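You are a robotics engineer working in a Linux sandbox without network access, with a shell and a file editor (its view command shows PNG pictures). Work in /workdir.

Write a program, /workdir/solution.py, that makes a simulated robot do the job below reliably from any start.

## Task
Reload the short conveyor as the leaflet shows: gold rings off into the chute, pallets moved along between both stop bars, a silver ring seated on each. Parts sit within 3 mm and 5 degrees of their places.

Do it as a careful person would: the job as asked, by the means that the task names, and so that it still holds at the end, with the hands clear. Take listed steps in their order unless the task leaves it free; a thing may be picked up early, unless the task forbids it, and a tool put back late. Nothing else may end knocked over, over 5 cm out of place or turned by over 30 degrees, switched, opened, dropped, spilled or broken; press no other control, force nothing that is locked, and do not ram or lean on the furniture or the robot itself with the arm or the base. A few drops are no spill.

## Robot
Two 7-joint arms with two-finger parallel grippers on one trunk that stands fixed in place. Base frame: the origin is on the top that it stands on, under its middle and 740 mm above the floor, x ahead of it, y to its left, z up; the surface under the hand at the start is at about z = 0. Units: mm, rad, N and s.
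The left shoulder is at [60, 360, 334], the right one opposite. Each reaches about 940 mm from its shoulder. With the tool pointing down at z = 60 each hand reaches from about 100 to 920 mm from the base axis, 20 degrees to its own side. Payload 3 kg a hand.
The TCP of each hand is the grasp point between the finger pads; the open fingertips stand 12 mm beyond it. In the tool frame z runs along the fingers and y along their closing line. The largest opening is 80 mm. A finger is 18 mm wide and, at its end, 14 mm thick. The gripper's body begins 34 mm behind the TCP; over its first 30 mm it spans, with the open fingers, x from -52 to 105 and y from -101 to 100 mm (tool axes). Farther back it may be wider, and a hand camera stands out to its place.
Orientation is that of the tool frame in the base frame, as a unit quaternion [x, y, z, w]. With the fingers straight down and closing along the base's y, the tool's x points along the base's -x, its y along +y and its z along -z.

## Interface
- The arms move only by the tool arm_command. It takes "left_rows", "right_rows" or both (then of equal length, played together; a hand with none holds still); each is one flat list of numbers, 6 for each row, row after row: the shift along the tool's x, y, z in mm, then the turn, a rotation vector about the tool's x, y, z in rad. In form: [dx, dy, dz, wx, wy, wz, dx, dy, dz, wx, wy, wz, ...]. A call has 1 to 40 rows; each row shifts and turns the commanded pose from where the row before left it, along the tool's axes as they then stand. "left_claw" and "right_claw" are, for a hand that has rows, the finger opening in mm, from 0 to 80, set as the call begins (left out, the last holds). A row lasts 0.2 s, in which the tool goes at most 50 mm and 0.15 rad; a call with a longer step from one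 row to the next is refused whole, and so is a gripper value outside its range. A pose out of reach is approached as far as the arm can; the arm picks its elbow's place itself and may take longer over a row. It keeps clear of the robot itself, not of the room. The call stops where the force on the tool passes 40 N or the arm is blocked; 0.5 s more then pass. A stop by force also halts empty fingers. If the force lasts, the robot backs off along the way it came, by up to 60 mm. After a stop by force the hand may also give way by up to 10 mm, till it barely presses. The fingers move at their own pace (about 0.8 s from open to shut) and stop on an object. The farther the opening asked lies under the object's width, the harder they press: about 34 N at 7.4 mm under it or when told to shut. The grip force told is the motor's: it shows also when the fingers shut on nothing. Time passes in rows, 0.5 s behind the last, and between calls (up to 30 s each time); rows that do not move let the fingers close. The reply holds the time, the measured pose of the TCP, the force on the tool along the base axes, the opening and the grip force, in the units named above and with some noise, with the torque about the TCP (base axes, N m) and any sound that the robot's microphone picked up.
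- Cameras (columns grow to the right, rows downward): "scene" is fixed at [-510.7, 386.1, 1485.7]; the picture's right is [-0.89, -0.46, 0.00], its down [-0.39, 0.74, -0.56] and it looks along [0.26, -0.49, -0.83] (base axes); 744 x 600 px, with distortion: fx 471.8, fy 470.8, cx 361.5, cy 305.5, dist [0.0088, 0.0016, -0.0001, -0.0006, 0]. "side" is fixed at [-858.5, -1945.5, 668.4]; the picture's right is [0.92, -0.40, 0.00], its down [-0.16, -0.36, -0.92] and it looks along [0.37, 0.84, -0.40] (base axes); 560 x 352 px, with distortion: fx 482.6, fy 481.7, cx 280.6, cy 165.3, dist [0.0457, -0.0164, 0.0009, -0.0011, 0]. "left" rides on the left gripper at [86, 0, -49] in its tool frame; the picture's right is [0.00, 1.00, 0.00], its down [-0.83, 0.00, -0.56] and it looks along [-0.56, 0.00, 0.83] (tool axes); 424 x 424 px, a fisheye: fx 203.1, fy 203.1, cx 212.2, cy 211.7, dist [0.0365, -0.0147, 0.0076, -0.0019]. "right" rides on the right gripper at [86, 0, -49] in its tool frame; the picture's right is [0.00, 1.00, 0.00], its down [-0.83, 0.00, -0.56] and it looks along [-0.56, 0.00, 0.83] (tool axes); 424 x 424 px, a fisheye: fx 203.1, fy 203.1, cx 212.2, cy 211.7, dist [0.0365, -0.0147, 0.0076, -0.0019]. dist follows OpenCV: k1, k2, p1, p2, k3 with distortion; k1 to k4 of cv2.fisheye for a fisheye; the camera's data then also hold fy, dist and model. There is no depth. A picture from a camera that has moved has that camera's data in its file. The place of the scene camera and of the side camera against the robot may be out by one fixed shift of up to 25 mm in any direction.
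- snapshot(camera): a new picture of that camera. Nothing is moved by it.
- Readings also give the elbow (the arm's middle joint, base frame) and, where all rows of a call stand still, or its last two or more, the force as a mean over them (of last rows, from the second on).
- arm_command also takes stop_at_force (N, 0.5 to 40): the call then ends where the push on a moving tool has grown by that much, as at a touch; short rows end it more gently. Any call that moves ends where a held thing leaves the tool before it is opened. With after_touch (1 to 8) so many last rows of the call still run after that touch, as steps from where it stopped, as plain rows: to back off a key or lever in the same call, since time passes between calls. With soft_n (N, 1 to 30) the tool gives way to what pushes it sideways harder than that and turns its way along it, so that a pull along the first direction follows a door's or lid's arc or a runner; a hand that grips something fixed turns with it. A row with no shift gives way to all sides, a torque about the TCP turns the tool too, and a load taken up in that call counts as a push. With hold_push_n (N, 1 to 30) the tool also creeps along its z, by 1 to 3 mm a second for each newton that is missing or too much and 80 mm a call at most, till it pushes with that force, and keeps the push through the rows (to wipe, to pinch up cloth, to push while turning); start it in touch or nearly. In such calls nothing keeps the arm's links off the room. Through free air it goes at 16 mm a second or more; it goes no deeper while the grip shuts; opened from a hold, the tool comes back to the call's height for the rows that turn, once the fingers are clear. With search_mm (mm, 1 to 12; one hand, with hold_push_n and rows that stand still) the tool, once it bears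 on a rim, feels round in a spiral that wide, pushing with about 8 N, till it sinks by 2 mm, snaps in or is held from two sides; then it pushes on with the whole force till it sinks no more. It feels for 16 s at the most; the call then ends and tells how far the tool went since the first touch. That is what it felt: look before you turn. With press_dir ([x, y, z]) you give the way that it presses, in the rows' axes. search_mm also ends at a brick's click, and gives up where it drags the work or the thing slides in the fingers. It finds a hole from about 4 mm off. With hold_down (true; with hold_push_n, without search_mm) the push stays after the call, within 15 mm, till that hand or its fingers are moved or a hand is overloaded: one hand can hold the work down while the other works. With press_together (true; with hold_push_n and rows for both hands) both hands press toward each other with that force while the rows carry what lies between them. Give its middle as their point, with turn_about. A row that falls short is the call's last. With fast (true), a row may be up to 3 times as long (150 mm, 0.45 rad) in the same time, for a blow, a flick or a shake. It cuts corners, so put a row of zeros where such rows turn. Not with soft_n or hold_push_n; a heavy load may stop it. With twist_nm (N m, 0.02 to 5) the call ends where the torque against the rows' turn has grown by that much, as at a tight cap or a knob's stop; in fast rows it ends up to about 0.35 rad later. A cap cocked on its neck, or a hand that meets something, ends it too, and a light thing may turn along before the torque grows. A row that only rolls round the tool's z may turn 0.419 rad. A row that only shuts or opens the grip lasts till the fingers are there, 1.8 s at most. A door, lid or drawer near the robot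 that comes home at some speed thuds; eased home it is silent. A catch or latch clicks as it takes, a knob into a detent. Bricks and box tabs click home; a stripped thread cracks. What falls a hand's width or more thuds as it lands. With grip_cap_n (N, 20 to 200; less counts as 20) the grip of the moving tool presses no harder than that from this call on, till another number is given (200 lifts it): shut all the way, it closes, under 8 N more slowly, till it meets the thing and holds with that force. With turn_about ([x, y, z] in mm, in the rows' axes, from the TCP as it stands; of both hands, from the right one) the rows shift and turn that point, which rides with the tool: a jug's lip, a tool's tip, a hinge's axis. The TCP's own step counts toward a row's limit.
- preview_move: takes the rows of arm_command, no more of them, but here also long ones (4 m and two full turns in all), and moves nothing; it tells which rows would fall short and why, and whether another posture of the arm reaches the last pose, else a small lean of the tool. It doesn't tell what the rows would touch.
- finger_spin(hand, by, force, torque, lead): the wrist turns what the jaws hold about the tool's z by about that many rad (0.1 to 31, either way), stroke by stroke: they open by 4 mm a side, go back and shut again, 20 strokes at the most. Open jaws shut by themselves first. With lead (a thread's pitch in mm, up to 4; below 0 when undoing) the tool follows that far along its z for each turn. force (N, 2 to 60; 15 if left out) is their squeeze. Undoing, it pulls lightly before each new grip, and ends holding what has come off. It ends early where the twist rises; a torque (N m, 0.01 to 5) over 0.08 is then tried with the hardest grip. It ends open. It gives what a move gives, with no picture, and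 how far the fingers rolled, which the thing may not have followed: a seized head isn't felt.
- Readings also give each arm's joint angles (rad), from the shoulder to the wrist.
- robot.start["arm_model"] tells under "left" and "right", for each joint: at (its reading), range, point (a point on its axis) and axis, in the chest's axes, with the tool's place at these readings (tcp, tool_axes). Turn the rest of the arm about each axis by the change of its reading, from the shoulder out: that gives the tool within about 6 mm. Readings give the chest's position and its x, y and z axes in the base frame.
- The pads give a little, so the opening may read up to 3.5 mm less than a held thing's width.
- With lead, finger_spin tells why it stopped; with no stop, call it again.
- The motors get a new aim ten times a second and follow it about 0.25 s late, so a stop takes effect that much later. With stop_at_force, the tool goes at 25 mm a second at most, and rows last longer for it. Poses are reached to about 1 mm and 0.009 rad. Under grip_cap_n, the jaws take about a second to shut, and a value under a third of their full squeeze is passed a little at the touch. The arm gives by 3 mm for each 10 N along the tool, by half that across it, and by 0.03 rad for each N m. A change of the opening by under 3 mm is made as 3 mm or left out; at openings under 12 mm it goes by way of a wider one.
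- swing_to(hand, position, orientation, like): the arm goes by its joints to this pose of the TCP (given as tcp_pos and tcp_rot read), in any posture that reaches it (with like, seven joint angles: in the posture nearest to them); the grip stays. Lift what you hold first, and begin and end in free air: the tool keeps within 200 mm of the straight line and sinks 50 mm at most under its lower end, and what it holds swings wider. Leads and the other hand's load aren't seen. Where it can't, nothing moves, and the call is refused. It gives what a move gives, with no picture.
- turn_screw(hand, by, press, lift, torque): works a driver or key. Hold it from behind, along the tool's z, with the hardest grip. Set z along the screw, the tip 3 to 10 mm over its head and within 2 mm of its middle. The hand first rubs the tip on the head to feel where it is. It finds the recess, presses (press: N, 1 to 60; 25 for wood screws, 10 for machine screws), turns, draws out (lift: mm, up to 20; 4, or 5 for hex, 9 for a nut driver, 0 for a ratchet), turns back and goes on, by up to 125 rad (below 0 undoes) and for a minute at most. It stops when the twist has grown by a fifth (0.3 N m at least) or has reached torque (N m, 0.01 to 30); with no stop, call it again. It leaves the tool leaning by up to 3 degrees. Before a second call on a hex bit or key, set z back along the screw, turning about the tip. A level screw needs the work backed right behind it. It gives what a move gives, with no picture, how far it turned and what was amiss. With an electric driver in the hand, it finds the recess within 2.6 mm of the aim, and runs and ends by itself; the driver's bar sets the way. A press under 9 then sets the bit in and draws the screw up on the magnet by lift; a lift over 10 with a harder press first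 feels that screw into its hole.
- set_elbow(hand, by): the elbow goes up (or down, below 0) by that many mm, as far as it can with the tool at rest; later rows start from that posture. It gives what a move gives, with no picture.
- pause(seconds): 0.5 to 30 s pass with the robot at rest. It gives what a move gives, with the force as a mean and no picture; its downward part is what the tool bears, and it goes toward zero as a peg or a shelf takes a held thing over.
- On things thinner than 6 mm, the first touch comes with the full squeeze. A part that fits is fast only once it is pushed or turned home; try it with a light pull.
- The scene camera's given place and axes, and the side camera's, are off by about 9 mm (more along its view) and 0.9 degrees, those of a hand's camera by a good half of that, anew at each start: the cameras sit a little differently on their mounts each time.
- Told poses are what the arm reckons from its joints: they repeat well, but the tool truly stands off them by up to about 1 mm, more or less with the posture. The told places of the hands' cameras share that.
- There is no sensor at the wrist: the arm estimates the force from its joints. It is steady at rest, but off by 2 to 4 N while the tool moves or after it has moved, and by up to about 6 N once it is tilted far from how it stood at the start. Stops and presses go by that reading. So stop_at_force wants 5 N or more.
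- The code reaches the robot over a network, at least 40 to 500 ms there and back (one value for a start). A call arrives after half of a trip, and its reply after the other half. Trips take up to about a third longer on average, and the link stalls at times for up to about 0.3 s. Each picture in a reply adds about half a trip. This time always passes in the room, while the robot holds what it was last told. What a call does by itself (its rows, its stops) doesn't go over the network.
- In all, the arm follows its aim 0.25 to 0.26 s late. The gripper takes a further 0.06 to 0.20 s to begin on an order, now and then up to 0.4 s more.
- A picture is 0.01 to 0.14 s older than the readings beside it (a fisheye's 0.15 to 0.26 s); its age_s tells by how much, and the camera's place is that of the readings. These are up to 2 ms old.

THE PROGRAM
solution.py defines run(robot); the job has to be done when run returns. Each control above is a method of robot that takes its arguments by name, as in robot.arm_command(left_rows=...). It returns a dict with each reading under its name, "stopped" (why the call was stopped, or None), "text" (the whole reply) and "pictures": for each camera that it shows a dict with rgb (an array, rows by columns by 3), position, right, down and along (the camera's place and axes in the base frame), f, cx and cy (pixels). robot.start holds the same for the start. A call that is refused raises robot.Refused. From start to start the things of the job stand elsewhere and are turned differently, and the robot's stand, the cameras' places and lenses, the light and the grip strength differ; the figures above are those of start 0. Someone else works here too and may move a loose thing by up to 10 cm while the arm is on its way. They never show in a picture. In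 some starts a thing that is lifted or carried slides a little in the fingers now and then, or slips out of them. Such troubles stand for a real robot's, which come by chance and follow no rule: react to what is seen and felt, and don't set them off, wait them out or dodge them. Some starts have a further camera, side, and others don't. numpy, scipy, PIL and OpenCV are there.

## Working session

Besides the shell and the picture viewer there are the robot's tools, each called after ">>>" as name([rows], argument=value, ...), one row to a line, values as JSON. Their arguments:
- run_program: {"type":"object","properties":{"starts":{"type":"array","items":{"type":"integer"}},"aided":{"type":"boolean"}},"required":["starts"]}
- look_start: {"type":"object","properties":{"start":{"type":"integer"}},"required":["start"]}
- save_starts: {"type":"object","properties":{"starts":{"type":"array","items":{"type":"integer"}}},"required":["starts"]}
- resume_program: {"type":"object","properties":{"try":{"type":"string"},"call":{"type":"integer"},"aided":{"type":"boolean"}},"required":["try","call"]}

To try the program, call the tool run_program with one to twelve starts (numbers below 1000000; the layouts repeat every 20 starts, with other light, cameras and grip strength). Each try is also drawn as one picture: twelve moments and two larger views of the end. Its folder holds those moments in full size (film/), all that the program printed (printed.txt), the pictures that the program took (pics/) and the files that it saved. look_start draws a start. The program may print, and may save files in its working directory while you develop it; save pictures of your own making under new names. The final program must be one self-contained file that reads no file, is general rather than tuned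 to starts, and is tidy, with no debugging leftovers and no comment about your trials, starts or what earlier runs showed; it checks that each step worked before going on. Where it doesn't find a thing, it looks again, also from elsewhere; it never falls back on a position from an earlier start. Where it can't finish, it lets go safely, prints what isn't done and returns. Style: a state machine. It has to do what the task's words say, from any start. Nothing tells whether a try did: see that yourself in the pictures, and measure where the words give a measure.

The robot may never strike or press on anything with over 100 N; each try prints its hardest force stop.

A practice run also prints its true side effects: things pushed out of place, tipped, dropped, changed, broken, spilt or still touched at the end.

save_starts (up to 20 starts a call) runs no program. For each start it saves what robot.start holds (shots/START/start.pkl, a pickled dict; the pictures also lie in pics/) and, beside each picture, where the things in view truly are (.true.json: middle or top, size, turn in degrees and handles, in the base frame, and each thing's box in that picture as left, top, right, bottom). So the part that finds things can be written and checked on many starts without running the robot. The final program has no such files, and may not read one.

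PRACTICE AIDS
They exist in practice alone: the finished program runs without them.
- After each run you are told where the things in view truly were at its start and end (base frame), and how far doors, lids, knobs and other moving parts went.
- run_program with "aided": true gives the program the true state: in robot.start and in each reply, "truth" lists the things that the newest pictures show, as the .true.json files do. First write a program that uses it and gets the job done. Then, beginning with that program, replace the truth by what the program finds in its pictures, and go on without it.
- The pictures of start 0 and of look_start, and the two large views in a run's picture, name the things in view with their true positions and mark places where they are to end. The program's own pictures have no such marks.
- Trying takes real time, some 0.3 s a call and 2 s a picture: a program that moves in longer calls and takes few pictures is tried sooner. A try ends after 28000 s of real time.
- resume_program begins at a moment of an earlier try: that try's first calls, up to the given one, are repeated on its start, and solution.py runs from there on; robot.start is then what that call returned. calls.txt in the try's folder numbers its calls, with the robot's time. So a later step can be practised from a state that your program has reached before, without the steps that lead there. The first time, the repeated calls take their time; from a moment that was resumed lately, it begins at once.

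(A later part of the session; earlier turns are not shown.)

```bash
cd /workdir && cat src/b_vision2.py
```

```text
# ---------------------------------------------------------------------------
# Finding the conveyor and calibrating a camera on it
# ---------------------------------------------------------------------------
HOLES = np.array([[x, y, HOLE_Z] for y in HOLE_Y.values() for x in (PIN_X, -PIN_X)])


def dark_spots(view, centre, half, step=1.0):
    """Round dark spots of a pin hole's size on an evenly bright ground, best first."""
    places = grid(centre, half, step)
    light = cv2.GaussianBlur(view.sample("light", places), None, 1.2 / step)
    collar = (np.abs(radii(9, step) - 8.5) < step / 2 + 0.1).astype(np.uint8)
    low, high = cv2.erode(light, collar), cv2.dilate(light, collar)
    score = (low - light - (high - low) / 2) * view.sees(places)
    return [places[index] for index in peaks(score, 0.3, int(10 / step))]


def hole_pixel(view, guess):
    """Where in the picture the hole near `guess` lies, or None."""
    spots = dark_spots(view, guess, 16, 0.5)
    if not spots:
        return None
    centre, radius = spots[0], radii(9, 0.25)
    for _ in range(2):
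        places = grid(centre, 9, 0.25)
        if not view.sees(places).all():
            return None
        grey = view.sample("grey", places)
        ground, depth = np.median(grey[(radius > 7) & (radius < 9)]), grey[radius < 2].mean()
        weight = np.clip(2 * (ground - grey) / max(ground - depth, 1.0) - 0.5, 1e-6, 1) * (radius < 7)
        centre = np.average(places, axis=(0, 1), weights=weight[..., None] * np.ones(3))
    return view.project(centre)


def find_conveyor(views):
    """The conveyor's frame from its four pin holes, or None."""
    spots = np.array([spot for view in views
                      for spot in dark_spots(view, view.camera.at_height(HOLE_Z).pos, 360)[:40]])
    best, least = None, 9.0
    for one in spots:
        for other in spots:
            gap = one - other
            if abs(np.linalg.norm(gap) - (HOLES[0, 1] - HOLES[2, 1])) > 30 or gap[1] < 2 * abs(gap[0]):
                continue
            rot = yawed(np.degrees(np.arctan2(-gap[0], gap[1])))
            across = rot @ (HOLES[1] - HOLES[0])
            miss = max(np.linalg.norm(spots - hole - across, axis=1).min() for hole in (one, other))
            if miss < least:
                best, least = Pose((one + other - rot @ (HOLES[0] + HOLES[2])) / 2, rot), miss
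    return best


def calibrate(views, belt, slack):
    """Fit the camera's mounting error and the conveyor's frame to the holes in `views`.

    `slack` tells how far `belt` may be off (x, y, z in mm, heading in degrees).
    Returns (mount, belt), or None where the pictures do not settle them.
    """
    def frame(x):
        return Pose(belt.pos + x[6:9], yawed(x[9]) @ belt.rot)

    def misses(x):
        for view in views:
            view.remount(x[:6])
        holes = frame(x).apply(HOLES)
        return np.concatenate([view.project(holes[k]) - pixel for view, k, pixel in sightings])

    x, spread = np.zeros(10), np.r_[[5.0] * 3, [0.007] * 3, slack]
    for _ in range(3):
        sightings = [(view, k, hole_pixel(view, hole)) for view in views
                     for k, hole in enumerate(frame(x).apply(HOLES))]
        sightings = [s for s in sightings if s[2] is not None]
        if len(sightings) < 10:
            return None
        x = least_squares(lambda x: np.r_[misses(x) / 0.3, x / spread], x, x_scale=spread, loss="soft_l1").x
        typical = np.median(np.abs(misses(x)))
    return (x[:6], frame(x)) if typical < 0.4 else None


# ---------------------------------------------------------------------------
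# Finding the parts
# ---------------------------------------------------------------------------
RING_LEVELS = (24, 48, 72, 92, 109, 122)    # heights at which pictures are searched for rings


@dataclass
class Part:
    kind: str               # "gold", "silver", "red", "yellow" or "pallet"
    pose: Pose              # of the face that lies on top
    roll: int = 0           # in degrees: 90 for a bar on its side, 180 for a part that is upside down

    @property
    def is_ring(self):
        return self.kind in RINGS

    @property
    def outline(self):
        if self.is_ring:
            return RING_BACK if self.roll else RINGS[self.kind]
        return PALLET if self.kind == "pallet" else bar_outline(self.kind, self.roll == 90)

    @property
    def width(self):
        """Of what the fingers take."""
        if self.kind in HOLE_Y:
            return BAR_HEIGHT if self.roll == 90 else BAR_WIDTH
        return RING_WIDTH if self.is_ring else PEG_WIDTH

    @property
    def height(self):
        """From its top face down to its lowest point."""
        return RING_HEIGHT if self.is_ring else self.outline.depth + (0 if self.roll else PIN_LENGTH)

    def at(self, pose):
        return Part(self.kind, pose, self.roll)

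    def fitted(self, views, shift, slope=0.01):
        """The part as pictures show it within about `shift` mm and `slope` degrees, and the agreement."""
        if self.is_ring:
            slack, reaches = (shift, shift, 3 * shift, slope, slope, 0.01), (4, 3, 2, 1.5, 1.5)
        else:
            rise = 1.5 if self.kind == "pallet" else 3 * shift
            slack, reaches = (shift, shift, rise, 0.01, slope, shift), (shift + 1, 0.7 * shift + 1, 3, 2, 1.5)
        pose, agreement = fit(views, self.outline, self.pose, slack, reaches)
        return self.at(pose), agreement

    def refitted(self, views, slides=()):
        """The part as new pictures show it close to its last pose or to one of the slides from there, or None."""
        guesses = [self.pose] + [self.pose.shifted(slide) for slide in slides]
        part, agreement = best_of(self.at(guess).fitted(views, 3) for guess in guesses)
        return part if agreement > 0.4 else None


def best_of(fits):
    return max(fits, key=lambda result: result[1])


def ring_likeness(view, places, step):
    """Correlation of the picture with a level ring's face, at each place."""
    radius = radii(27, step)
    inside = ((radius > 12.4) & (radius < 27.6)).astype(np.float32)
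    inside /= inside.sum()
    face = np.clip(np.abs(radius - 20.25) - 3.75, -1, 1)
    face -= np.sum(face * inside)
    kernel = (face * inside / np.sqrt(np.sum(face ** 2 * inside))).astype(np.float32)
    light = view.sample("light", places)
    light -= light.mean()
    variance = cv2.filter2D(light ** 2, -1, inside) - cv2.filter2D(light, -1, inside) ** 2
    return cv2.filter2D(light, -1, kernel) / np.sqrt(np.maximum(variance, 0) + 0.1 ** 2) * view.sees(places)


def ring_at(view, place):
    """A ring at `place`, of the colour that the picture shows there."""
    face = (place + circles((14, 18, 22, 26), 24)[0])[None]
    golden = np.percentile(view.sample("yellow", face) / (view.sample("grey", face) + 5), 70) > 0.35
    return Part("gold" if golden else "silver", Pose(place))


def distinct(view, scored):
    """Of (score, place) pairs, the best place along each line of sight."""
    places = []
    for _, place in sorted(scored, key=lambda pair: -pair[0]):
        sight = unit(place - view.camera.pos)
        if all(np.linalg.norm(np.cross(other - view.camera.pos, sight)) > 20 for other in places):
            places.append(place)
    return places


def find_rings(view, centre, half):
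    """The level rings, face up, that a picture shows within `half` of `centre`."""
    step, scored = 1.5, []
    for z in RING_LEVELS:
        places = grid(np.r_[centre[:2], z], half + 30, step)
        score = ring_likeness(view, places, step)
        scored += [(score[index], places[index]) for index in peaks(score, 0.4, 15)]
    fits = [ring_at(view, place).fitted([view], 5) for place in distinct(view, scored)]
    return [ring for ring, agreement in fits if agreement > 0.6]


def spot_rings(view, centre, half):
    """Roughly where a picture shows rings in any attitude, by the ellipses of their bores and rims."""
    step, kernels, scored = 1.5, [], []
    x, y, _ = np.moveaxis(grid(np.zeros(3), 33, step), -1, 0)
    for tilt, heading in [(0, 0), *product((27, 40), range(0, 180, 30))]:
        axis, squash = np.exp(1j * np.radians(heading)), np.cos(np.radians(tilt))
        spot = (x + 1j * y) / axis
        weight = sum(np.exp(-((np.hypot(spot.real / squash, spot.imag) - r) / 1.3) ** 2 / 2) / r for r in RING_EDGES)
        normal = np.angle((spot.real / squash ** 2 + 1j * spot.imag) * axis)
        kernels.append(np.float32([np.cos(2 * normal), np.sin(2 * normal)] * weight / weight.sum()))
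    for z in RING_LEVELS:
        places = grid(np.r_[centre[:2], z], half + 30, step)
        gx, gy = np.gradient(cv2.GaussianBlur(view.sample("light", places), None, 0.7))
        edges = np.float32([gx ** 2 - gy ** 2, 2 * gx * gy] / (gx ** 2 + gy ** 2 + 0.04 ** 2) * view.sees(places))
        score = np.max([sum(cv2.filter2D(e, -1, k) for e, k in zip(edges, kernel)) for kernel in kernels], axis=0)
        scored += [(score[index], places[index]) for index in peaks(score, 0.62, 15)]
    return [ring_at(view, place) for place in distinct(view, scored)]


def is_plain(view, ring):
    """Whether the face of a ring that lies on top has no groove."""
    steps = np.arange(14.0, 26.5, 0.5)
    profile = view.sample("light", ring.pose.apply(circles(steps, 36)[0]).reshape(len(steps), 36, 3)).mean(axis=1)
    return np.std(profile - np.polyval(np.polyfit(steps, profile, 1), steps)) < 0.05


def spot_bars(view, colour, centre, half):
    """Roughly where a picture shows stop bars of one colour."""
    places = grid(np.r_[centre[:2], 50.0], half + BAR_LENGTH / 2, 1.0)
    share = {name: cv2.GaussianBlur(view.sample(name, places) / (view.sample("grey", places) + 10), None, 1)
             for name in ("red", "yellow")}
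    is_red = share["red"] > np.maximum(0.5, share["yellow"])
    mask = is_red if colour == "red" else (share["yellow"] > 0.6) & ~is_red
    mask = cv2.morphologyEx((mask & view.sees(places)).astype(np.uint8), cv2.MORPH_OPEN, np.ones((5, 5), np.uint8))
    count, labels = cv2.connectedComponents(mask)
    bars = []
    for label in range(1, count):
        patch = places[labels == label]
        if len(patch) < 800:
            continue
        axis = np.linalg.eigh(np.cov(patch[:, :2].T))[1][:, 1]
        frame = Pose(patch.mean(axis=0), yawed(wrap(np.degrees(np.arctan2(axis[1], axis[0])), 180)))
        low, high = np.percentile(frame.local(patch), (0.5, 99.5), axis=0)
        length, width, _ = high - low
        if length > 2 * width and width > 11:
            z = view.camera.pos[2] + (frame.pos - view.camera.pos)[2] * BAR_LENGTH / (length + 2)
            bars.append(Part(colour, Pose(view.behind(frame.apply((low + high) / 2), np.clip(z, 16, 110)), frame.rot)))
    return bars


def shows_pins(view, bar):
    """Whether the pins of a bar stand up from the face that lies on top."""
    patches = bar.pose.apply([grid([x, 0, 0], 1.5, 1).reshape(-1, 3) for x in (0, PIN_X, -PIN_X)])
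    middle, *ends = np.mean(view.sample(bar.kind, patches) / (view.sample("grey", patches) + 10), axis=1)
    return min(ends) < 0.4 * middle


def pin_side(view, bar):
    """Which way along its y (1 or -1) the pins of a bar point that lies on an even ground."""
    def ribbing(side):
        patches = [bar.pose.apply(grid([x, side * (BAR_HEIGHT + PIN_LENGTH) / 2, -BAR_WIDTH / 2], 7, 0.5)[:, 8:-8])
                   for x in (PIN_X, -PIN_X)]
        return sum(view.sample("light", patch).mean(axis=1).std() for patch in patches)

    return max((1, -1), key=ribbing)


def find_bars(view, colour, centre, half, least=0.6):
    """The level, upright stop bars of one colour that a picture shows."""
    fits = [bar.fitted([view], 7) for bar in spot_bars(view, colour, centre, half)]
    return [bar for bar, agreement in fits if agreement > least and not shows_pins(view, bar)]


def find_pallets(view, belt):
    """The pallets that a picture shows on the conveyor, in the order of their y."""
    track = np.arange(-345.0, 346.0, 2.0)
    contrast = []
    for y in track:
        points, outward = PALLET.placed(belt @ Pose([0, y, PLATE_Z]), view)
        inner, outer = view.sample("light", np.stack([points - 5 * outward, points + 5 * outward]))
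        seen = view.sees(points)
        contrast.append(np.percentile((outer - inner)[seen], 25) if seen.mean() > 0.5 else 0.0)
    pallets = []
    for index in find_peaks(np.r_[0, gaussian_filter1d(contrast, 1.5), 0], height=0.3, distance=45)[0]:
        guess = belt @ Pose([0, track[index - 1], PLATE_Z])
        pose, agreement = fit([view], PALLET, guess, (3, 5, 1.5, 0.01, 0.01, 3), (6, 4, 2, 1.5))
        if agreement > 0.55:
            pallets.append(Part("pallet", pose.at_height(guess.pos[2])))
    return pallets


def find_parts(view, kind, belt, half):
    """The level, upright parts of one kind that a picture shows within `half` of the place under the camera."""
    if kind == "pallet":
        return find_pallets(view, belt)
    if kind in HOLE_Y:
        return find_bars(view, kind, view.camera.pos, half)
    return [ring for ring in find_rings(view, view.camera.pos, half) if ring.kind == kind]


def spot_parts(view, kind, belt, half):
    """Likewise, but in any attitude and only roughly placed."""
    if kind in HOLE_Y:
        return spot_bars(view, kind, view.camera.pos, half)
    pallets = find_pallets(view, belt)
    if kind == "pallet":
        return pallets
    rings = find_rings(view, view.camera.pos, half)
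    known = [ring.pose.pos for ring in rings] + [pallet.pose.at_height(BOSS_Z).pos for pallet in pallets]
    rings += [ring for ring in spot_rings(view, view.camera.pos, half)
              if all(np.linalg.norm(view.behind(ring.pose.pos, place[2]) - place) > 15 for place in known)]
    return [ring for ring in rings if ring.kind == kind]


def resolve(views, rough):
    """The attitude and place of a spotted ring or bar from several pictures, or None."""
    def best(roll):
        if rough.is_ring:
            slopes = [np.eye(3)] + [yawed(heading) @ pitched(30) @ yawed(-heading) for heading in range(0, 360, 60)]
        else:
            slopes = [rough.pose.rot @ pitched(slope) for slope in (0, -25, 25)]
        guesses = [Pose(views[0].behind(rough.pose.pos, z), rot) for z in range(18, 125, 12) for rot in slopes]
        return best_of(Part(rough.kind, guess, roll).fitted(views, 9, 20) for guess in guesses)

    if rough.is_ring:
        part, agreement = best(180)
        if agreement < 0.5 or not is_plain(views[0], part):
            part, agreement = best(0)
    else:
        part, agreement = best_of((best(0), best(90)))
        if not part.roll and shows_pins(views[0], part):
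            part.roll = 180
    if part.pose.tilt < (6 if part.is_ring else 3):
        part, agreement = part.at(Pose(part.pose.pos, yawed(part.pose.yaw))).fitted(views, 3)
    return part if agreement > 0.4 else None


def nearest(parts, place, within):
    """The part nearest to a place as seen from above, if it lies within that distance."""
    distances = [np.linalg.norm((part.pose.pos - place)[:2]) for part in parts]
    return parts[int(np.argmin(distances))] if parts and min(distances) < within else None
```

```bash
cd /workdir && cat src/c_arm.py
```

```text
# ---------------------------------------------------------------------------
# Arms
# ---------------------------------------------------------------------------
LEAN = 28.0             # degrees; with this lean the hand camera looks almost straight down
CAMERA = np.array([86.0, 0.0, -49.0])
CRUISE_Z = 135.0        # from this height on, an empty hand clears everything on the conveyor
FREE, CAREFUL, SLOW = 40.0, 15.0, 4.0   # mm a row


class Slipped(Exception):
    """The held part has left the fingers."""


class Blocked(Exception):
    """A move did not get where it should."""


def hand(pos, yaw=0.0, lean=LEAN):
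    """Tool pose with the fingers down and leaning toward -x, then turned by `yaw`."""
    return Pose(pos, yawed(yaw) @ pitched(lean) @ np.diag([-1.0, 1.0, -1.0]))


def hand_at_depth(depth, offset=0.0, lean=LEAN):
    """Tool pose in a part's frame, with the fingertips' lowest corner `depth` under its top."""
    drop = 12 * np.cos(np.radians(lean)) + 9 * abs(np.sin(np.radians(lean)))
    return hand([offset, 0, drop - depth], 0, lean)


def hand_viewing(place, distance, yaw=0.0, lean=LEAN):
    """Tool pose from which the camera has `place` in the middle of its picture."""
    sight = unit(np.array([-0.56, 0.0, 0.83]))
    tool = hand(place, yaw, lean)
    return Pose(tool.apply(-distance * sight - CAMERA), tool.rot)


class Arm:
    def __init__(self, robot, side, readings):
        self.robot, self.side, self.readings = robot, side, readings
        self.shoulder = np.array([60.0, 360.0 if side == "left" else -360.0, 334.0])
        self.parking = hand([400, self.shoulder[1] * 7 / 6, 230])
        self.easy_posture = list(readings[side + "_joint angles"])
        self.mount = np.zeros(6)
        self.belt = None        # the conveyor's frame as this arm measures it

    @property
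    def tool(self):
        return Pose(self.readings[self.side + "_tcp_pos"],
                    Rotation.from_quat(self.readings[self.side + "_tcp_rot"]).as_matrix())

    @property
    def opening(self):
        return self.readings[self.side + "_grip_width"]

    def call(self, control, **arguments):
        try:
            self.readings.update(getattr(self.robot, control)(**arguments))
        except self.robot.Refused as refusal:
            raise Blocked(str(refusal)) from refusal

    def command(self, rows, opening=None, **options):
        """Play rows; returns why they were stopped, or None."""
        options[self.side + "_rows"] = np.ravel(rows).tolist()
        if opening is not None:
            options[self.side + "_claw"] = float(opening)
        self.call("arm_command", **options)
        stopped = self.readings["stopped"]
        if stopped and "left the tool" in stopped:
            raise Slipped
        return stopped

    def rows_to(self, goal, pace, start=None):
        start = start or self.tool
        shift = goal.pos - start.pos
        swing = Rotation.from_matrix(start.rot.T @ goal.rot).as_rotvec()
        count = int(max(np.linalg.norm(shift) / pace, np.linalg.norm(swing) / 0.12)) + 1
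        return [np.r_[shift @ start.rot @ turn(swing * k / count), swing] / count for k in range(count)]

    def move(self, goal, pace=FREE, opening=None):
        """Go straight to `goal` through free air."""
        rows = self.rows_to(goal, pace)
        for first in range(0, len(rows), 40):
            stopped = self.command(rows[first:first + 40], opening)
            if stopped:
                raise Blocked(stopped)
        if np.linalg.norm(self.tool.pos - goal.pos) > 10:
            raise Blocked("the pose is out of reach")

    def settle(self, goal):
        """Take out what is left of the way to `goal` after a move."""
        for _ in range(3):
            if np.linalg.norm(self.tool.pos - goal.pos) < 0.5:
                return
            self.move(goal, CAREFUL)

    def feel(self, goal, force):
        """Go slowly toward `goal` until the tool meets something; returns the way that is left."""
        distance = np.linalg.norm(goal.pos - self.tool.pos)
        self.command(self.rows_to(goal, max(SLOW, distance / 39)), stop_at_force=force)
        return np.linalg.norm(goal.pos - self.tool.pos)

    def press(self, rows, **options):
        """Play rows while pressing straight down with a light force."""
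        self.command(rows, hold_push_n=10, press_dir=(-UP @ self.tool.rot).tolist(), **options)

    def grip(self, opening):
        self.command(np.zeros((2, 6)), opening)

    def rise(self, z=CRUISE_Z):
        if self.tool.pos[2] < z - 3:
            self.move(self.tool.at_height(z), CAREFUL)

    def travel(self, goal, opening=None):
        """Go to a pose at or above the cruising height."""
        self.rise()
        self.move(goal, FREE, opening)

    def park(self):
        """Take the empty hand out of the way; out of a twisted posture the arm goes by its joints."""
        with suppress(Blocked):
            self.rise(self.parking.pos[2])
        if self.reaches(self.parking):
            self.move(self.parking, opening=80)
        else:
            self.call("swing_to", hand=self.side, position=self.parking.pos.tolist(), like=self.easy_posture,
                      orientation=Rotation.from_matrix(self.parking.rot).as_quat().tolist())

    def heading_to(self, place):
        """Of the way from the shoulder to a place, in degrees."""
        x, y, _ = place - self.shoulder
        return np.degrees(np.arctan2(y, x))

    def reaches(self, *poses):
        """Whether the arm can go straight through these poses."""
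        starts = (self.tool, *poses)
        rows = [row for start, goal in zip(starts, poses) for row in self.rows_to(goal, 50, start)]
        try:
            reply = self.robot.preview_move(**{self.side + "_rows": np.ravel(rows).tolist()})
        except self.robot.Refused:
            return False
        return "every row is in reach" in reply["text"]

    def look(self):
        self.call("pause", seconds=0.5)
        picture = self.robot.snapshot(camera=self.side)["pictures"][self.side]
        return View(picture, self.tool, self.opening, self.mount)

    def look_at(self, place, yaw=0.0, distance=140.0):
        """Take a picture of `place` from above, with the empty hand wide open."""
        goal = hand_viewing(place, distance, yaw)
        self.travel(goal.at_height(max(goal.pos[2], CRUISE_Z)), opening=80)
        return self.look()


# ---------------------------------------------------------------------------
# Room for the hand
# ---------------------------------------------------------------------------
@dataclass
class Block:
    """Something that stands up to `top`: a box of half sizes `half`, or a disc of that radius."""
    top: Pose
    half: tuple

    def covers(self, points, margin=1.5):
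        offset = np.abs(self.top.local(points)[:, :2])
        if len(self.half) == 1:
            return np.linalg.norm(offset, axis=1) < self.half[0] + margin
        return np.all(offset < np.add(self.half, margin), axis=1)


def fixed_blocks(belt):
    """The table, the conveyor with its chute and bar holder, and the leaflet's side of the table."""
    x, y, z = CHUTE_TOP
    boxes = [((0, 0, 0), (2000, 2000)), ((0, 0, DECK_Z), (70, 396)), ((160, 30, 18), (64, 42)),
             (CHUTE_TOP, np.add(CHUTE_HALF, 2)), ((x, y + CHUTE_HALF[1], z + 5), (36, 2))]
    boxes += [((440 + height / 2.2, 0, height + 30), (200, 260)) for height in range(0, 270, 30)]
    return [Block(belt @ Pose(top), tuple(half)) for top, half in boxes]


def part_blocks(part):
    level = Pose(part.pose.pos, yawed(part.pose.yaw))
    if part.is_ring:
        return [Block(level.raised(RING_WIDTH / 2 * np.sin(np.radians(part.pose.tilt))), (RING_WIDTH / 2,))]
    if part.kind == "pallet":
        return [Block(level.raised(1), (52, 26)), Block(level.raised(1), (26, 52)), Block(level.raised(1), (55,)),
                Block(level.raised(BOSS_Z - PLATE_Z), (26,)), Block(level.raised(PEG_Z - PLATE_Z), (PEG_WIDTH / 2,))]
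    return [Block(Pose(part.pose.apply([x, 0, 0]), level.rot), (BAR_LENGTH / 8, part.width / 2))
            for x in np.array([-3, -1, 1, 3]) * BAR_LENGTH / 8]


def finger_blocks(tool, opening):
    """Stand-ins for whatever the fingertips have met."""
    tips = [tool.apply([0, side * (opening / 2 + 7), 14]) for side in (-1, 1)]
    return [Block(Pose(tip), (8,)) for tip in tips]


def is_clear(part, way, blocks):
    """Whether a part can be slid along `way` without running into something."""
    half = (RING_WIDTH / 2.5,) * 2 if part.is_ring else (BAR_LENGTH / 2 - 2, part.width / 2 - 2)
    points = part.pose.apply([(x, y, 0) for x in np.linspace(-half[0], half[0], 9) for y in (-half[1], half[1])])
    foot = points[:, 2].min() - part.height
    return not any(np.any(block.covers(points + share * way, 0) & ~block.covers(points, 0))
                   for block in blocks if block.top.pos[2] > foot + 5 for share in (0.5, 1))


def lack_of_room(tool, narrow, wide, blocks):
    """How much higher the hand must be to clear `blocks` at all openings from `narrow` to `wide`."""
    tips = [(x, side * y, 12) for x in (-9, 0, 9) for side in (-1, 1)
            for y in np.linspace(narrow / 2, wide / 2 + 14, 8)]
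    knuckles = [(x, side * (wide / 2 + y), z) for x in (-9, 9) for side in (-1, 1) for y, z in ((17, 0), (26, -20))]
    body = [(x, y, -34) for x in np.linspace(-52, 105, 17) for y in np.linspace(-100, 100, 21)
            if x < 45 or abs(y) < 45]
    points = tool.apply(tips + knuckles + body)
    return max(np.max(block.top.pos[2] + 0.5 - points[block.covers(points), 2], initial=0.0) for block in blocks)
```

```bash
cd /workdir && sed -n 1,420p src/d_job.py
```

```text
# ---------------------------------------------------------------------------
# The job
# ---------------------------------------------------------------------------
GRIP_DEPTH = {"gold": 13.5, "silver": 13.5, "red": 17.0, "yellow": 13.0, "pallet": 10.0}
LEAST_DEPTH = 6.0       # of the fingertips under a part's top
HOVER = 34.0            # a part is lined up this far over its place
CARRY_FOOT_Z = PEG_Z + 12       # the lowest point of a carried part
END_OFFSET = 25.0       # a bar that is to stand on its end is held this far from its middle
SEARCH_SPOTS = {"left": [(40, 240), (150, 330), (130, 130), (-40, 330), (-40, 120), (60, 0)],
                "right": [(130, -130), (130, -300), (150, 40), (0, -60), (0, -220), (0, -380), (60, 160)]}
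BENCH_Y = {"gold": -120.0, "red": -120.0, "yellow": 115.0, "silver": 115.0}     # free deck, to turn a fallen part on
MOST_TRIES = 15


@dataclass
class Step:
    name: str
    kind: str
    side: str
    place: tuple            # of the part's top, in the conveyor's frame
    yaw: float = 0.0        # of the hand at that place
    pallet: int = None      # the pallet that has to stand in its place for this step
    tolerance: float = 3.0
    done: bool = False
    tries: int = 0


def leaflet():
    """The steps in their order."""
    return [
        *[Step(f"gold ring {k + 1} into the chute", "gold", "left",
               (CHUTE_TOP[0], y, CHUTE_FLOOR_Z + RING_HEIGHT), yaw=-90, tolerance=1.4) for k, y in enumerate(CHUTE_Y)],
        Step("red stop bar into its holes", "red", "right", (0, HOLE_Y["red"], DECK_Z + BAR_HEIGHT)),
        Step("pallets along the conveyor", "pallet", "left", (0, PALLET_Y[-1] + 4, PLATE_Z), tolerance=12),
        *[Step(f"pallet {k + 1} into its place", "pallet", "right", (0, y, PLATE_Z), tolerance=1.0)
          for k, y in enumerate(PALLET_Y)],
        Step("yellow stop bar into its holes", "yellow", "right", (0, HOLE_Y["yellow"], DECK_Z + BAR_HEIGHT), pallet=2),
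        *[Step(f"silver ring onto pallet {k + 1}", "silver", "right", (0, y, BOSS_Z + RING_HEIGHT), pallet=k)
          for k, y in enumerate(PALLET_Y)],
    ]


class State(Enum):
    SURVEY = auto()         # find the conveyor
    CALIBRATE = auto()      # both cameras, on its holes
    FIND_CHUTE = auto()
    CHECK = auto()          # is the present step done?
    FIND = auto()           # the part for it
    GRASP = auto()
    DRAG = auto()           # a part clear of what hems it in
    SLIDE = auto()          # a pallet
    TURN_UP = auto()        # a bar that has fallen over
    FLIP = auto()           # a ring that has fallen on its face
    CARRY = auto()
    SEAT = auto()
    PUT_BACK = auto()
    RECOVER = auto()        # after a slip or a blocked move
    FINISH = auto()
    END = auto()


class Reload:
    def __init__(self, robot):
        readings = dict(robot.start)
        self.arms = {side: Arm(robot, side, readings) for side in ("left", "right")}
        self.arm = self.arms["right"]
        self.chute = None           # the conveyor's frame as measured at the chute
        self.steps, self.index = leaflet(), 0
        self.disturbed = False      # whether anything was handled in this round of the steps
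        self.rounds = self.mishaps = 0
        self.hint = None            # where the wanted part was last known to be
        self.part = self.view = None    # the wanted part and its close-up picture
        self.blocks = []            # what is seen to stand near it
        self.felt = []              # what the fingers have met near it
        self.origin = None          # where it was taken from
        self.in_hand = None         # its pose in the tool frame while it is held
        self.misses = 0             # how often it has failed to go in since it was taken
        self.goal = None            # its pose to be
        self.shift = None           # the way that a pallet has to go
        self.drift = np.zeros(3)    # how far beside their aim the rings come to lie in the chute
        self.just_seated = False

    def run(self):
        state = State.SURVEY
        while state is not State.END:
            try:
                state = getattr(self, state.name.lower())()
            except Slipped:
                print(f"{self.step.name}: the part slipped out")
                self.in_hand, self.hint, state = None, self.arm.tool.pos, State.RECOVER
            except Blocked as trouble:
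                print(f"{state.name.lower()}: {trouble}")
                self.mishaps += 1
                state = State.END if state is State.FINISH else State.RECOVER
                if self.mishaps > MOST_TRIES and state is State.RECOVER:
                    state = State.FINISH
        left = [step.name for step in self.steps if not step.done]
        print("Not done: " + "; ".join(left) if left else "The conveyor is reloaded.")

    # -- helpers ------------------------------------------------------------

    @property
    def step(self):
        return self.steps[self.index]

    def use(self, side):
        """Make one arm the working one, with the other out of its way."""
        if side != self.arm.side:
            self.arm.park()
            self.arm = self.arms[side]
        return self.arm

    def place_of(self, step):
        frame = self.chute if step.kind == "gold" else self.arms[step.side].belt
        return frame @ Pose(step.place, yawed(step.yaw))

    def bench(self, on_rail, height):
        """A place over a stretch of the conveyor's deck that is free during the present step."""
        return self.arm.belt @ Pose([PIN_X - 2 if on_rail else 8, BENCH_Y[self.step.kind], DECK_Z + height])

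    def pallet_in(self, view, number):
        """The pallet that a picture shows at or near one of the three places, or None."""
        belt = self.arm.belt
        return nearest(find_pallets(view, belt), belt.apply([0, PALLET_Y[number], 0]), 30)

    def go_back_to_pallets(self):
        self.index = next(k for k, step in enumerate(self.steps) if step.kind == "pallet")
        self.hint = None
        return State.CHECK

    def loose_parts(self, view, half, finder=spot_parts):
        """The parts for the present step in a picture, without those that are in their places."""
        step, belt = self.step, self.arm.belt
        parts = finder(view, step.kind, belt, half)
        for other in self.steps:
            if other.done and other.kind == step.kind != "pallet":
                placed = nearest(parts, self.place_of(other).pos, 12)
                parts = [part for part in parts if part is not placed]
        return [part for part in parts if np.all(np.abs(belt.local(part.pose.pos)[:2] - (25, 15)) < (235, 465))]

    def blocks_in(self, view, but):
        """What the hand must clear near a part: the fixed things and the other parts in the picture."""
        belt = self.arm.belt
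        others = find_rings(view, but.pose.pos, 130) + find_pallets(view, belt)
        others += [bar for colour in HOLE_Y for bar in find_bars(view, colour, but.pose.pos, 130, least=0.3)]
        others = [other for other in others
                  if other.kind != but.kind or np.linalg.norm(other.pose.pos - but.pose.pos) > 15]
        return fixed_blocks(belt) + [block for other in others for block in part_blocks(other)]

    def held_part(self, view):
        """Measure the held part afresh, as it may have slid in the fingers; returns its pose."""
        if self.arm.opening < self.part.width - 6:
            raise Slipped
        pose, slides = view.tool @ self.in_hand, [-4 * UP, -8 * UP]
        if not self.part.is_ring:
            slides += [way * pose.rot[:, 0] for way in (-6, -12, -18, -24, 6)]
        seen = self.part.at(pose).refitted([view], slides)
        if seen:    # sideways the grasp tells better than the picture, unless they differ plainly
            differ = np.linalg.norm((seen.pose.pos - pose.pos)[:2]) > (5 if self.part.is_ring else 2)
            pose = Pose(seen.pose.pos, pose.rot) if differ else pose.at_height(seen.pose.pos[2])
        self.in_hand = view.tool.inverse() @ pose
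        return pose

    def tool_for(self, pose):
        """The tool pose that brings the held part to `pose`."""
        return pose @ self.in_hand.inverse()

    def lift(self):
        """Raise the held part to the height at which it is carried, which is returned."""
        height, pose = CARRY_FOOT_Z + self.part.height, self.arm.tool @ self.in_hand
        if pose.pos[2] < height:
            self.arm.move(self.tool_for(pose.at_height(height)), 8)
        return height

    def let_go(self, gap=13):
        self.in_hand = None
        self.arm.grip(min(self.arm.opening + gap, 80))
        self.arm.rise()

    # -- finding the cell ---------------------------------------------------

    def survey(self):
        for side in ("left", "right"):
            arm = self.arms[side]
            arm.rise(340)
            arm.move(arm.parking.at_height(340))
        self.arms["left"].park()
        arm, views = self.arm, []
        for x, y in ((410, -180), (410, -330), (410, -30), (500, -180), (340, -180)):
            arm.move(hand([x, y, 260]), opening=80)
            views.append(arm.look())
            arm.belt = find_conveyor(views)
            if arm.belt:
                return State.CALIBRATE
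        print("The conveyor was not found.")
        return State.FINISH

    def calibrate(self):
        middle = np.mean(list(HOLE_Y.values()))
        yellow, red = HOLE_Y["yellow"], HOLE_Y["red"]
        plans = {   # y on the conveyor, distance, yaw, lean
            "right": [(red, 170, 0, LEAN), (middle, 200, -50, LEAN), (middle, 200, 0, LEAN), (middle, 200, 50, LEAN),
                      (middle, 260, 0, 14), (middle, 200, 0, 42), (yellow, 170, 0, LEAN)],
            "left": [(yellow + 110, 190, 0, LEAN), (yellow + 40, 190, -60, LEAN), (yellow, 170, 0, LEAN),
                     (yellow, 190, 45, LEAN), (yellow, 260, 0, 14), (yellow - 70, 190, 0, 42)]}
        slacks = {"right": (30, 30, 0.7, 5), "left": (1.5, 1.5, 0.7, 0.03)}
        belt = self.arms["right"].belt
        for side, plan in plans.items():
            arm, views, result = self.use(side), [], None
            for extra in (0, 35):
                for y, distance, yaw, lean in plan:
                    goal = hand_viewing(belt.apply([0, y, DECK_Z]), distance + extra, belt.yaw + yaw, lean)
                    goal = goal.at_height(max(goal.pos[2], CRUISE_Z + 10))
                    if arm.reaches(goal):
                        arm.travel(goal, opening=80)
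                        views.append(arm.look())
                result = calibrate(views, belt, slacks[side])
                if result:
                    break
            if not result:
                print(f"The {side} camera could not be calibrated.")
                return State.FINISH
            arm.mount, arm.belt = result
            belt = arm.belt
        return State.FIND_CHUTE

    def find_chute(self):
        arm, middle = self.use("left"), Pose(CHUTE_TOP)
        for y, distance in ((CHUTE_Y[0], 150), (CHUTE_Y[1], 150), (CHUTE_Y[0], 200)):
            view = arm.look_at(arm.belt.apply([CHUTE_TOP[0], y, CHUTE_TOP[2]]), arm.belt.yaw - 90, distance)
            pose, agreement = fit([view], CHUTE, arm.belt @ middle, (3, 3, 0.3, 0.01, 0.01, 0.1))
            if agreement > 0.5:
                self.chute = pose @ middle.inverse()
                return State.CHECK
        print("The chute was not found.")
        return State.FINISH

    # -- the steps ----------------------------------------------------------

    def check(self):
        step = self.step
        arm = self.use(step.side)
        self.goal = self.place_of(step)
        view = arm.look_at(self.goal.pos, self.goal.yaw)
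        if step.pallet is not None:
            pallet = self.pallet_in(view, step.pallet)
            if pallet is None and not step.done:
                step.tries += 1
                return self.go_back_to_pallets() if step.tries <= MOST_TRIES else State.FINISH
            if pallet and step.kind == "silver":
                self.goal.pos[:2] = pallet.pose.pos[:2]
        tolerance = max(step.tolerance, min(step.tolerance + (1.0 if step.done else 0.25 * step.tries), 2.4))
        step.done = False
        part = nearest(self.loose_parts(view, 90, find_parts), self.goal.pos, 52)
        if part:
            miss = self.goal.local(part.pose.pos)
            askew = 0.0 if part.is_ring else abs(wrap(part.pose.yaw - self.goal.yaw, 180))
            step.done = np.linalg.norm(miss[:2]) < tolerance and abs(miss[2]) < 4.5 and askew < 4
            self.hint = part.pose.pos
            if self.just_seated and step.kind == "gold" and np.linalg.norm(miss) < 5:
                self.drift[:2] += 0.7 * (part.pose.pos - self.goal.pos)[:2]
        self.just_seated = False
        if step.done:
            return self.advance()
        step.tries += 1
        return State.FIND if step.tries <= MOST_TRIES else State.FINISH

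    def advance(self):
        """On to the next step; after a round in which things were handled, all are checked again."""
        self.hint, self.felt, self.index = None, [], self.index + 1
        if self.index < len(self.steps):
            return State.CHECK
        self.index, self.rounds = 0, self.rounds + 1
        again, self.disturbed = self.disturbed and self.rounds < 4, False
        return State.CHECK if again else State.FINISH

    def find(self):
        arm, step = self.arm, self.step
        spots, first = [arm.belt.apply([x, y, 40]) for x, y in SEARCH_SPOTS[arm.side]], self.goal.pos
        if step.kind == "pallet" and step.side == "left":   # the last pallet, which pushes the others
            spots, first = [arm.belt.apply([0, y, 40]) for y in (250, 140, 30)], arm.belt.apply([0, 400, 0])
        elif step.kind == "pallet":
            return State.GRASP if self.hint is not None and self.close_up(self.hint) else self.go_back_to_pallets()
        elif self.hint is not None:
            spots, first = [np.r_[self.hint[:2], 40], *spots], self.hint
        for spot in spots:
            if not arm.reaches(hand_viewing(spot, 270, arm.belt.yaw)):
                continue
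            places = [part.pose.pos for part in self.loose_parts(arm.look_at(spot, arm.belt.yaw, 270), 230)]
            if any(self.close_up(place) for place in sorted(places, key=lambda p: np.linalg.norm((p - first)[:2]))):
                return State.GRASP
        print(f"{step.name}: the part was not found")
        return State.FINISH

    def close_up(self, place):
        """Look at the wanted part near `place` from above and from two sides; tells whether it is there."""
        arm = self.arm
        for _ in range(3):
            self.view = arm.look_at(np.r_[place[:2], min(place[2], 110)], arm.belt.yaw)
            self.part = nearest(self.loose_parts(self.view, 100), place, 50)
            if self.part is None:
                return False
            if np.linalg.norm((self.part.pose.pos - place)[:2]) < 12:
                break
            place = self.part.pose.pos
        if self.part.kind != "pallet":
            views, across = [self.view], (arm.belt if self.part.is_ring else self.part.pose).rot[:, 1]
            for shift in (70, -70):
                beside = self.view.tool.shifted(shift * across)
                if arm.reaches(beside):
                    arm.move(beside)
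                    views.append(arm.look())
            self.part = resolve(views, self.part)
        return self.part is not None

    def holds(self, part, gaps=(14, 7)):
        """The holds on a part that leave room for the hand, best first, as (part, tool pose, opening).

        The part's frame is turned the way of the hand that takes it.
        """
        turns = range(0, 360, 15) if part.is_ring else (0,) if part.kind == "pallet" else (0, 180)
        offsets = (0, END_OFFSET, -END_OFFSET) if part.roll and not part.is_ring else (0,)
        top = PEG_Z - PLATE_Z if part.kind == "pallet" else 0.0
        depth, options = min(GRIP_DEPTH[part.kind], part.height - 3), []
        for angle, offset, lean, gap in product(turns, offsets, (LEAN, 10, -10), gaps):
            turned = part.at(part.pose.turned(angle))
            tool = turned.pose @ hand_at_depth(depth - top, offset, lean)
            lack = lack_of_room(tool, part.width, part.width + gap, self.blocks + self.felt)
            if depth - lack >= LEAST_DEPTH:
                cost = (max(lack - 1.5, 0) + abs(wrap(turned.pose.yaw - self.arm.belt.yaw, 360)) / 60
                        + 5 * abs(tool.rot[2, 1]) + abs(offset) / 25 + (LEAN - lean) / 10 + (14 - gap) / 3)
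                options.append((cost, turned, tool.raised(lack), part.width + gap))
        return [option[1:] for option in sorted(options, key=lambda option: option[0])]

    def within_reach(self, tool):
        return self.arm.reaches(tool.at_height(max(tool.pos[2] + 45, CRUISE_Z)), tool)

    def take(self, part, tool, opening, views=()):
        """Come from above, look once more and shut the fingers on the part; tells whether they hold it."""
        arm, hold = self.arm, part.pose.inverse() @ tool
        above = tool.raised(45)
        arm.travel(above.at_height(max(above.pos[2], CRUISE_Z)), opening)
        if above.pos[2] < CRUISE_Z:
            arm.move(above, CAREFUL)
        view = arm.look()
        seen = part.refitted([view])
        if seen is None or np.linalg.norm(seen.pose.pos - part.pose.pos) > 7:
            return False
        self.part = part.refitted([*views, view]) or seen
        tool, self.disturbed = self.part.pose @ hold, True
        arm.settle(tool.at_height(above.pos[2]))
        if arm.feel(tool, 12) > 4 and arm.feel(tool, 12) > 4:
            self.felt += finger_blocks(arm.tool, opening)
            return False
        arm.settle(tool.at_height(arm.tool.pos[2]))
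        arm.grip(0)
        if not part.width - 5 < arm.opening < part.width + 4:
            return False
        self.origin, self.in_hand = self.part.pose, arm.tool.inverse() @ self.part.pose
        self.in_hand.pos[1] = 0.0       # the fingers centre it
        self.misses = 0
        return True

    def grasp(self):
        part = self.part
        self.hint = part.pose.pos
        if part.kind == "pallet":
            ring = nearest(find_rings(self.view, part.pose.pos, 20), part.pose.pos, 10)
            self.goal = self.goal.at_height(part.pose.pos[2])
            self.shift = self.goal.pos - part.pose.pos
            part = ring or part
        self.blocks = self.blocks_in(self.view, part)
        if part.roll:
            self.goal = self.bench(part.is_ring, part.height)
            if np.linalg.norm(part.pose.pos - self.goal.pos) < 10:
                return State.FLIP if part.is_ring else State.TURN_UP
        hold = next((hold for hold in self.holds(part)[:12] if self.within_reach(hold[1])), None)
        if hold is None:
            return State.DRAG
        if not self.take(*hold, views=[self.view]):
            return State.RECOVER
        if self.step.kind == "pallet":
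            self.in_hand = None
            return State.SLIDE
        return State.CARRY

    def drag(self):
        """Press the shut fingers on the part and pull it to where there is room for a grasp."""
        arm, part = self.arm, self.part
        ways = [distance * yawed(heading)[:, 0] for distance in (15, 28, 45) for heading in range(0, 360, 45)]
        ways = (way for way in ways if is_clear(part, way, self.blocks)
                and self.holds(part.at(part.pose.shifted(way)), gaps=(22,)))
        tools = [part.pose.turned(angle) @ hand_at_depth(0, 0, lean)
                 for lean in (0, LEAN, -15) for angle in (0, 90, -90, 180)]
        for way in ways:
            for tool in tools:
                lack = max(lack_of_room(pose.raised(2), 0, 0, self.blocks) for pose in (tool, tool.shifted(way)))
                if lack == 0 and self.within_reach(tool):
                    arm.travel(tool.at_height(max(tool.pos[2] + 20, CRUISE_Z)), opening=0)
                    arm.move(tool.raised(12), CAREFUL)
                    arm.feel(tool.raised(-6), 6)
                    arm.press(arm.rows_to(arm.tool.shifted(way), 2))
                    arm.rise()
                    self.disturbed, self.hint, self.felt = True, part.pose.pos + way, []
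                    return State.CHECK
        print(f"{self.step.name}: the part cannot be grasped where it lies")
        self.felt = []
        return State.CHECK

    def turn_up(self):
        """Roll a fallen bar a quarter turn: stand it on its end and take it again from another side."""
        arm, bar, hold = self.arm, self.part, hand_at_depth(12, END_OFFSET, 62)
        swing = 45 * (pin_side(self.view, bar) if bar.roll == 90 else 1)
        middle = self.bench(True, BAR_LENGTH / 2).pos
        heading, past_pins = arm.heading_to(middle), 70

        def on_end(part, side):
            return Pose(middle, yawed(heading + side) @ pitched(-90)) @ Pose([0, 0, part.outline.depth / 2])

        if not self.take(bar, bar.pose @ hold, bar.width + 14, views=[self.view]):
```

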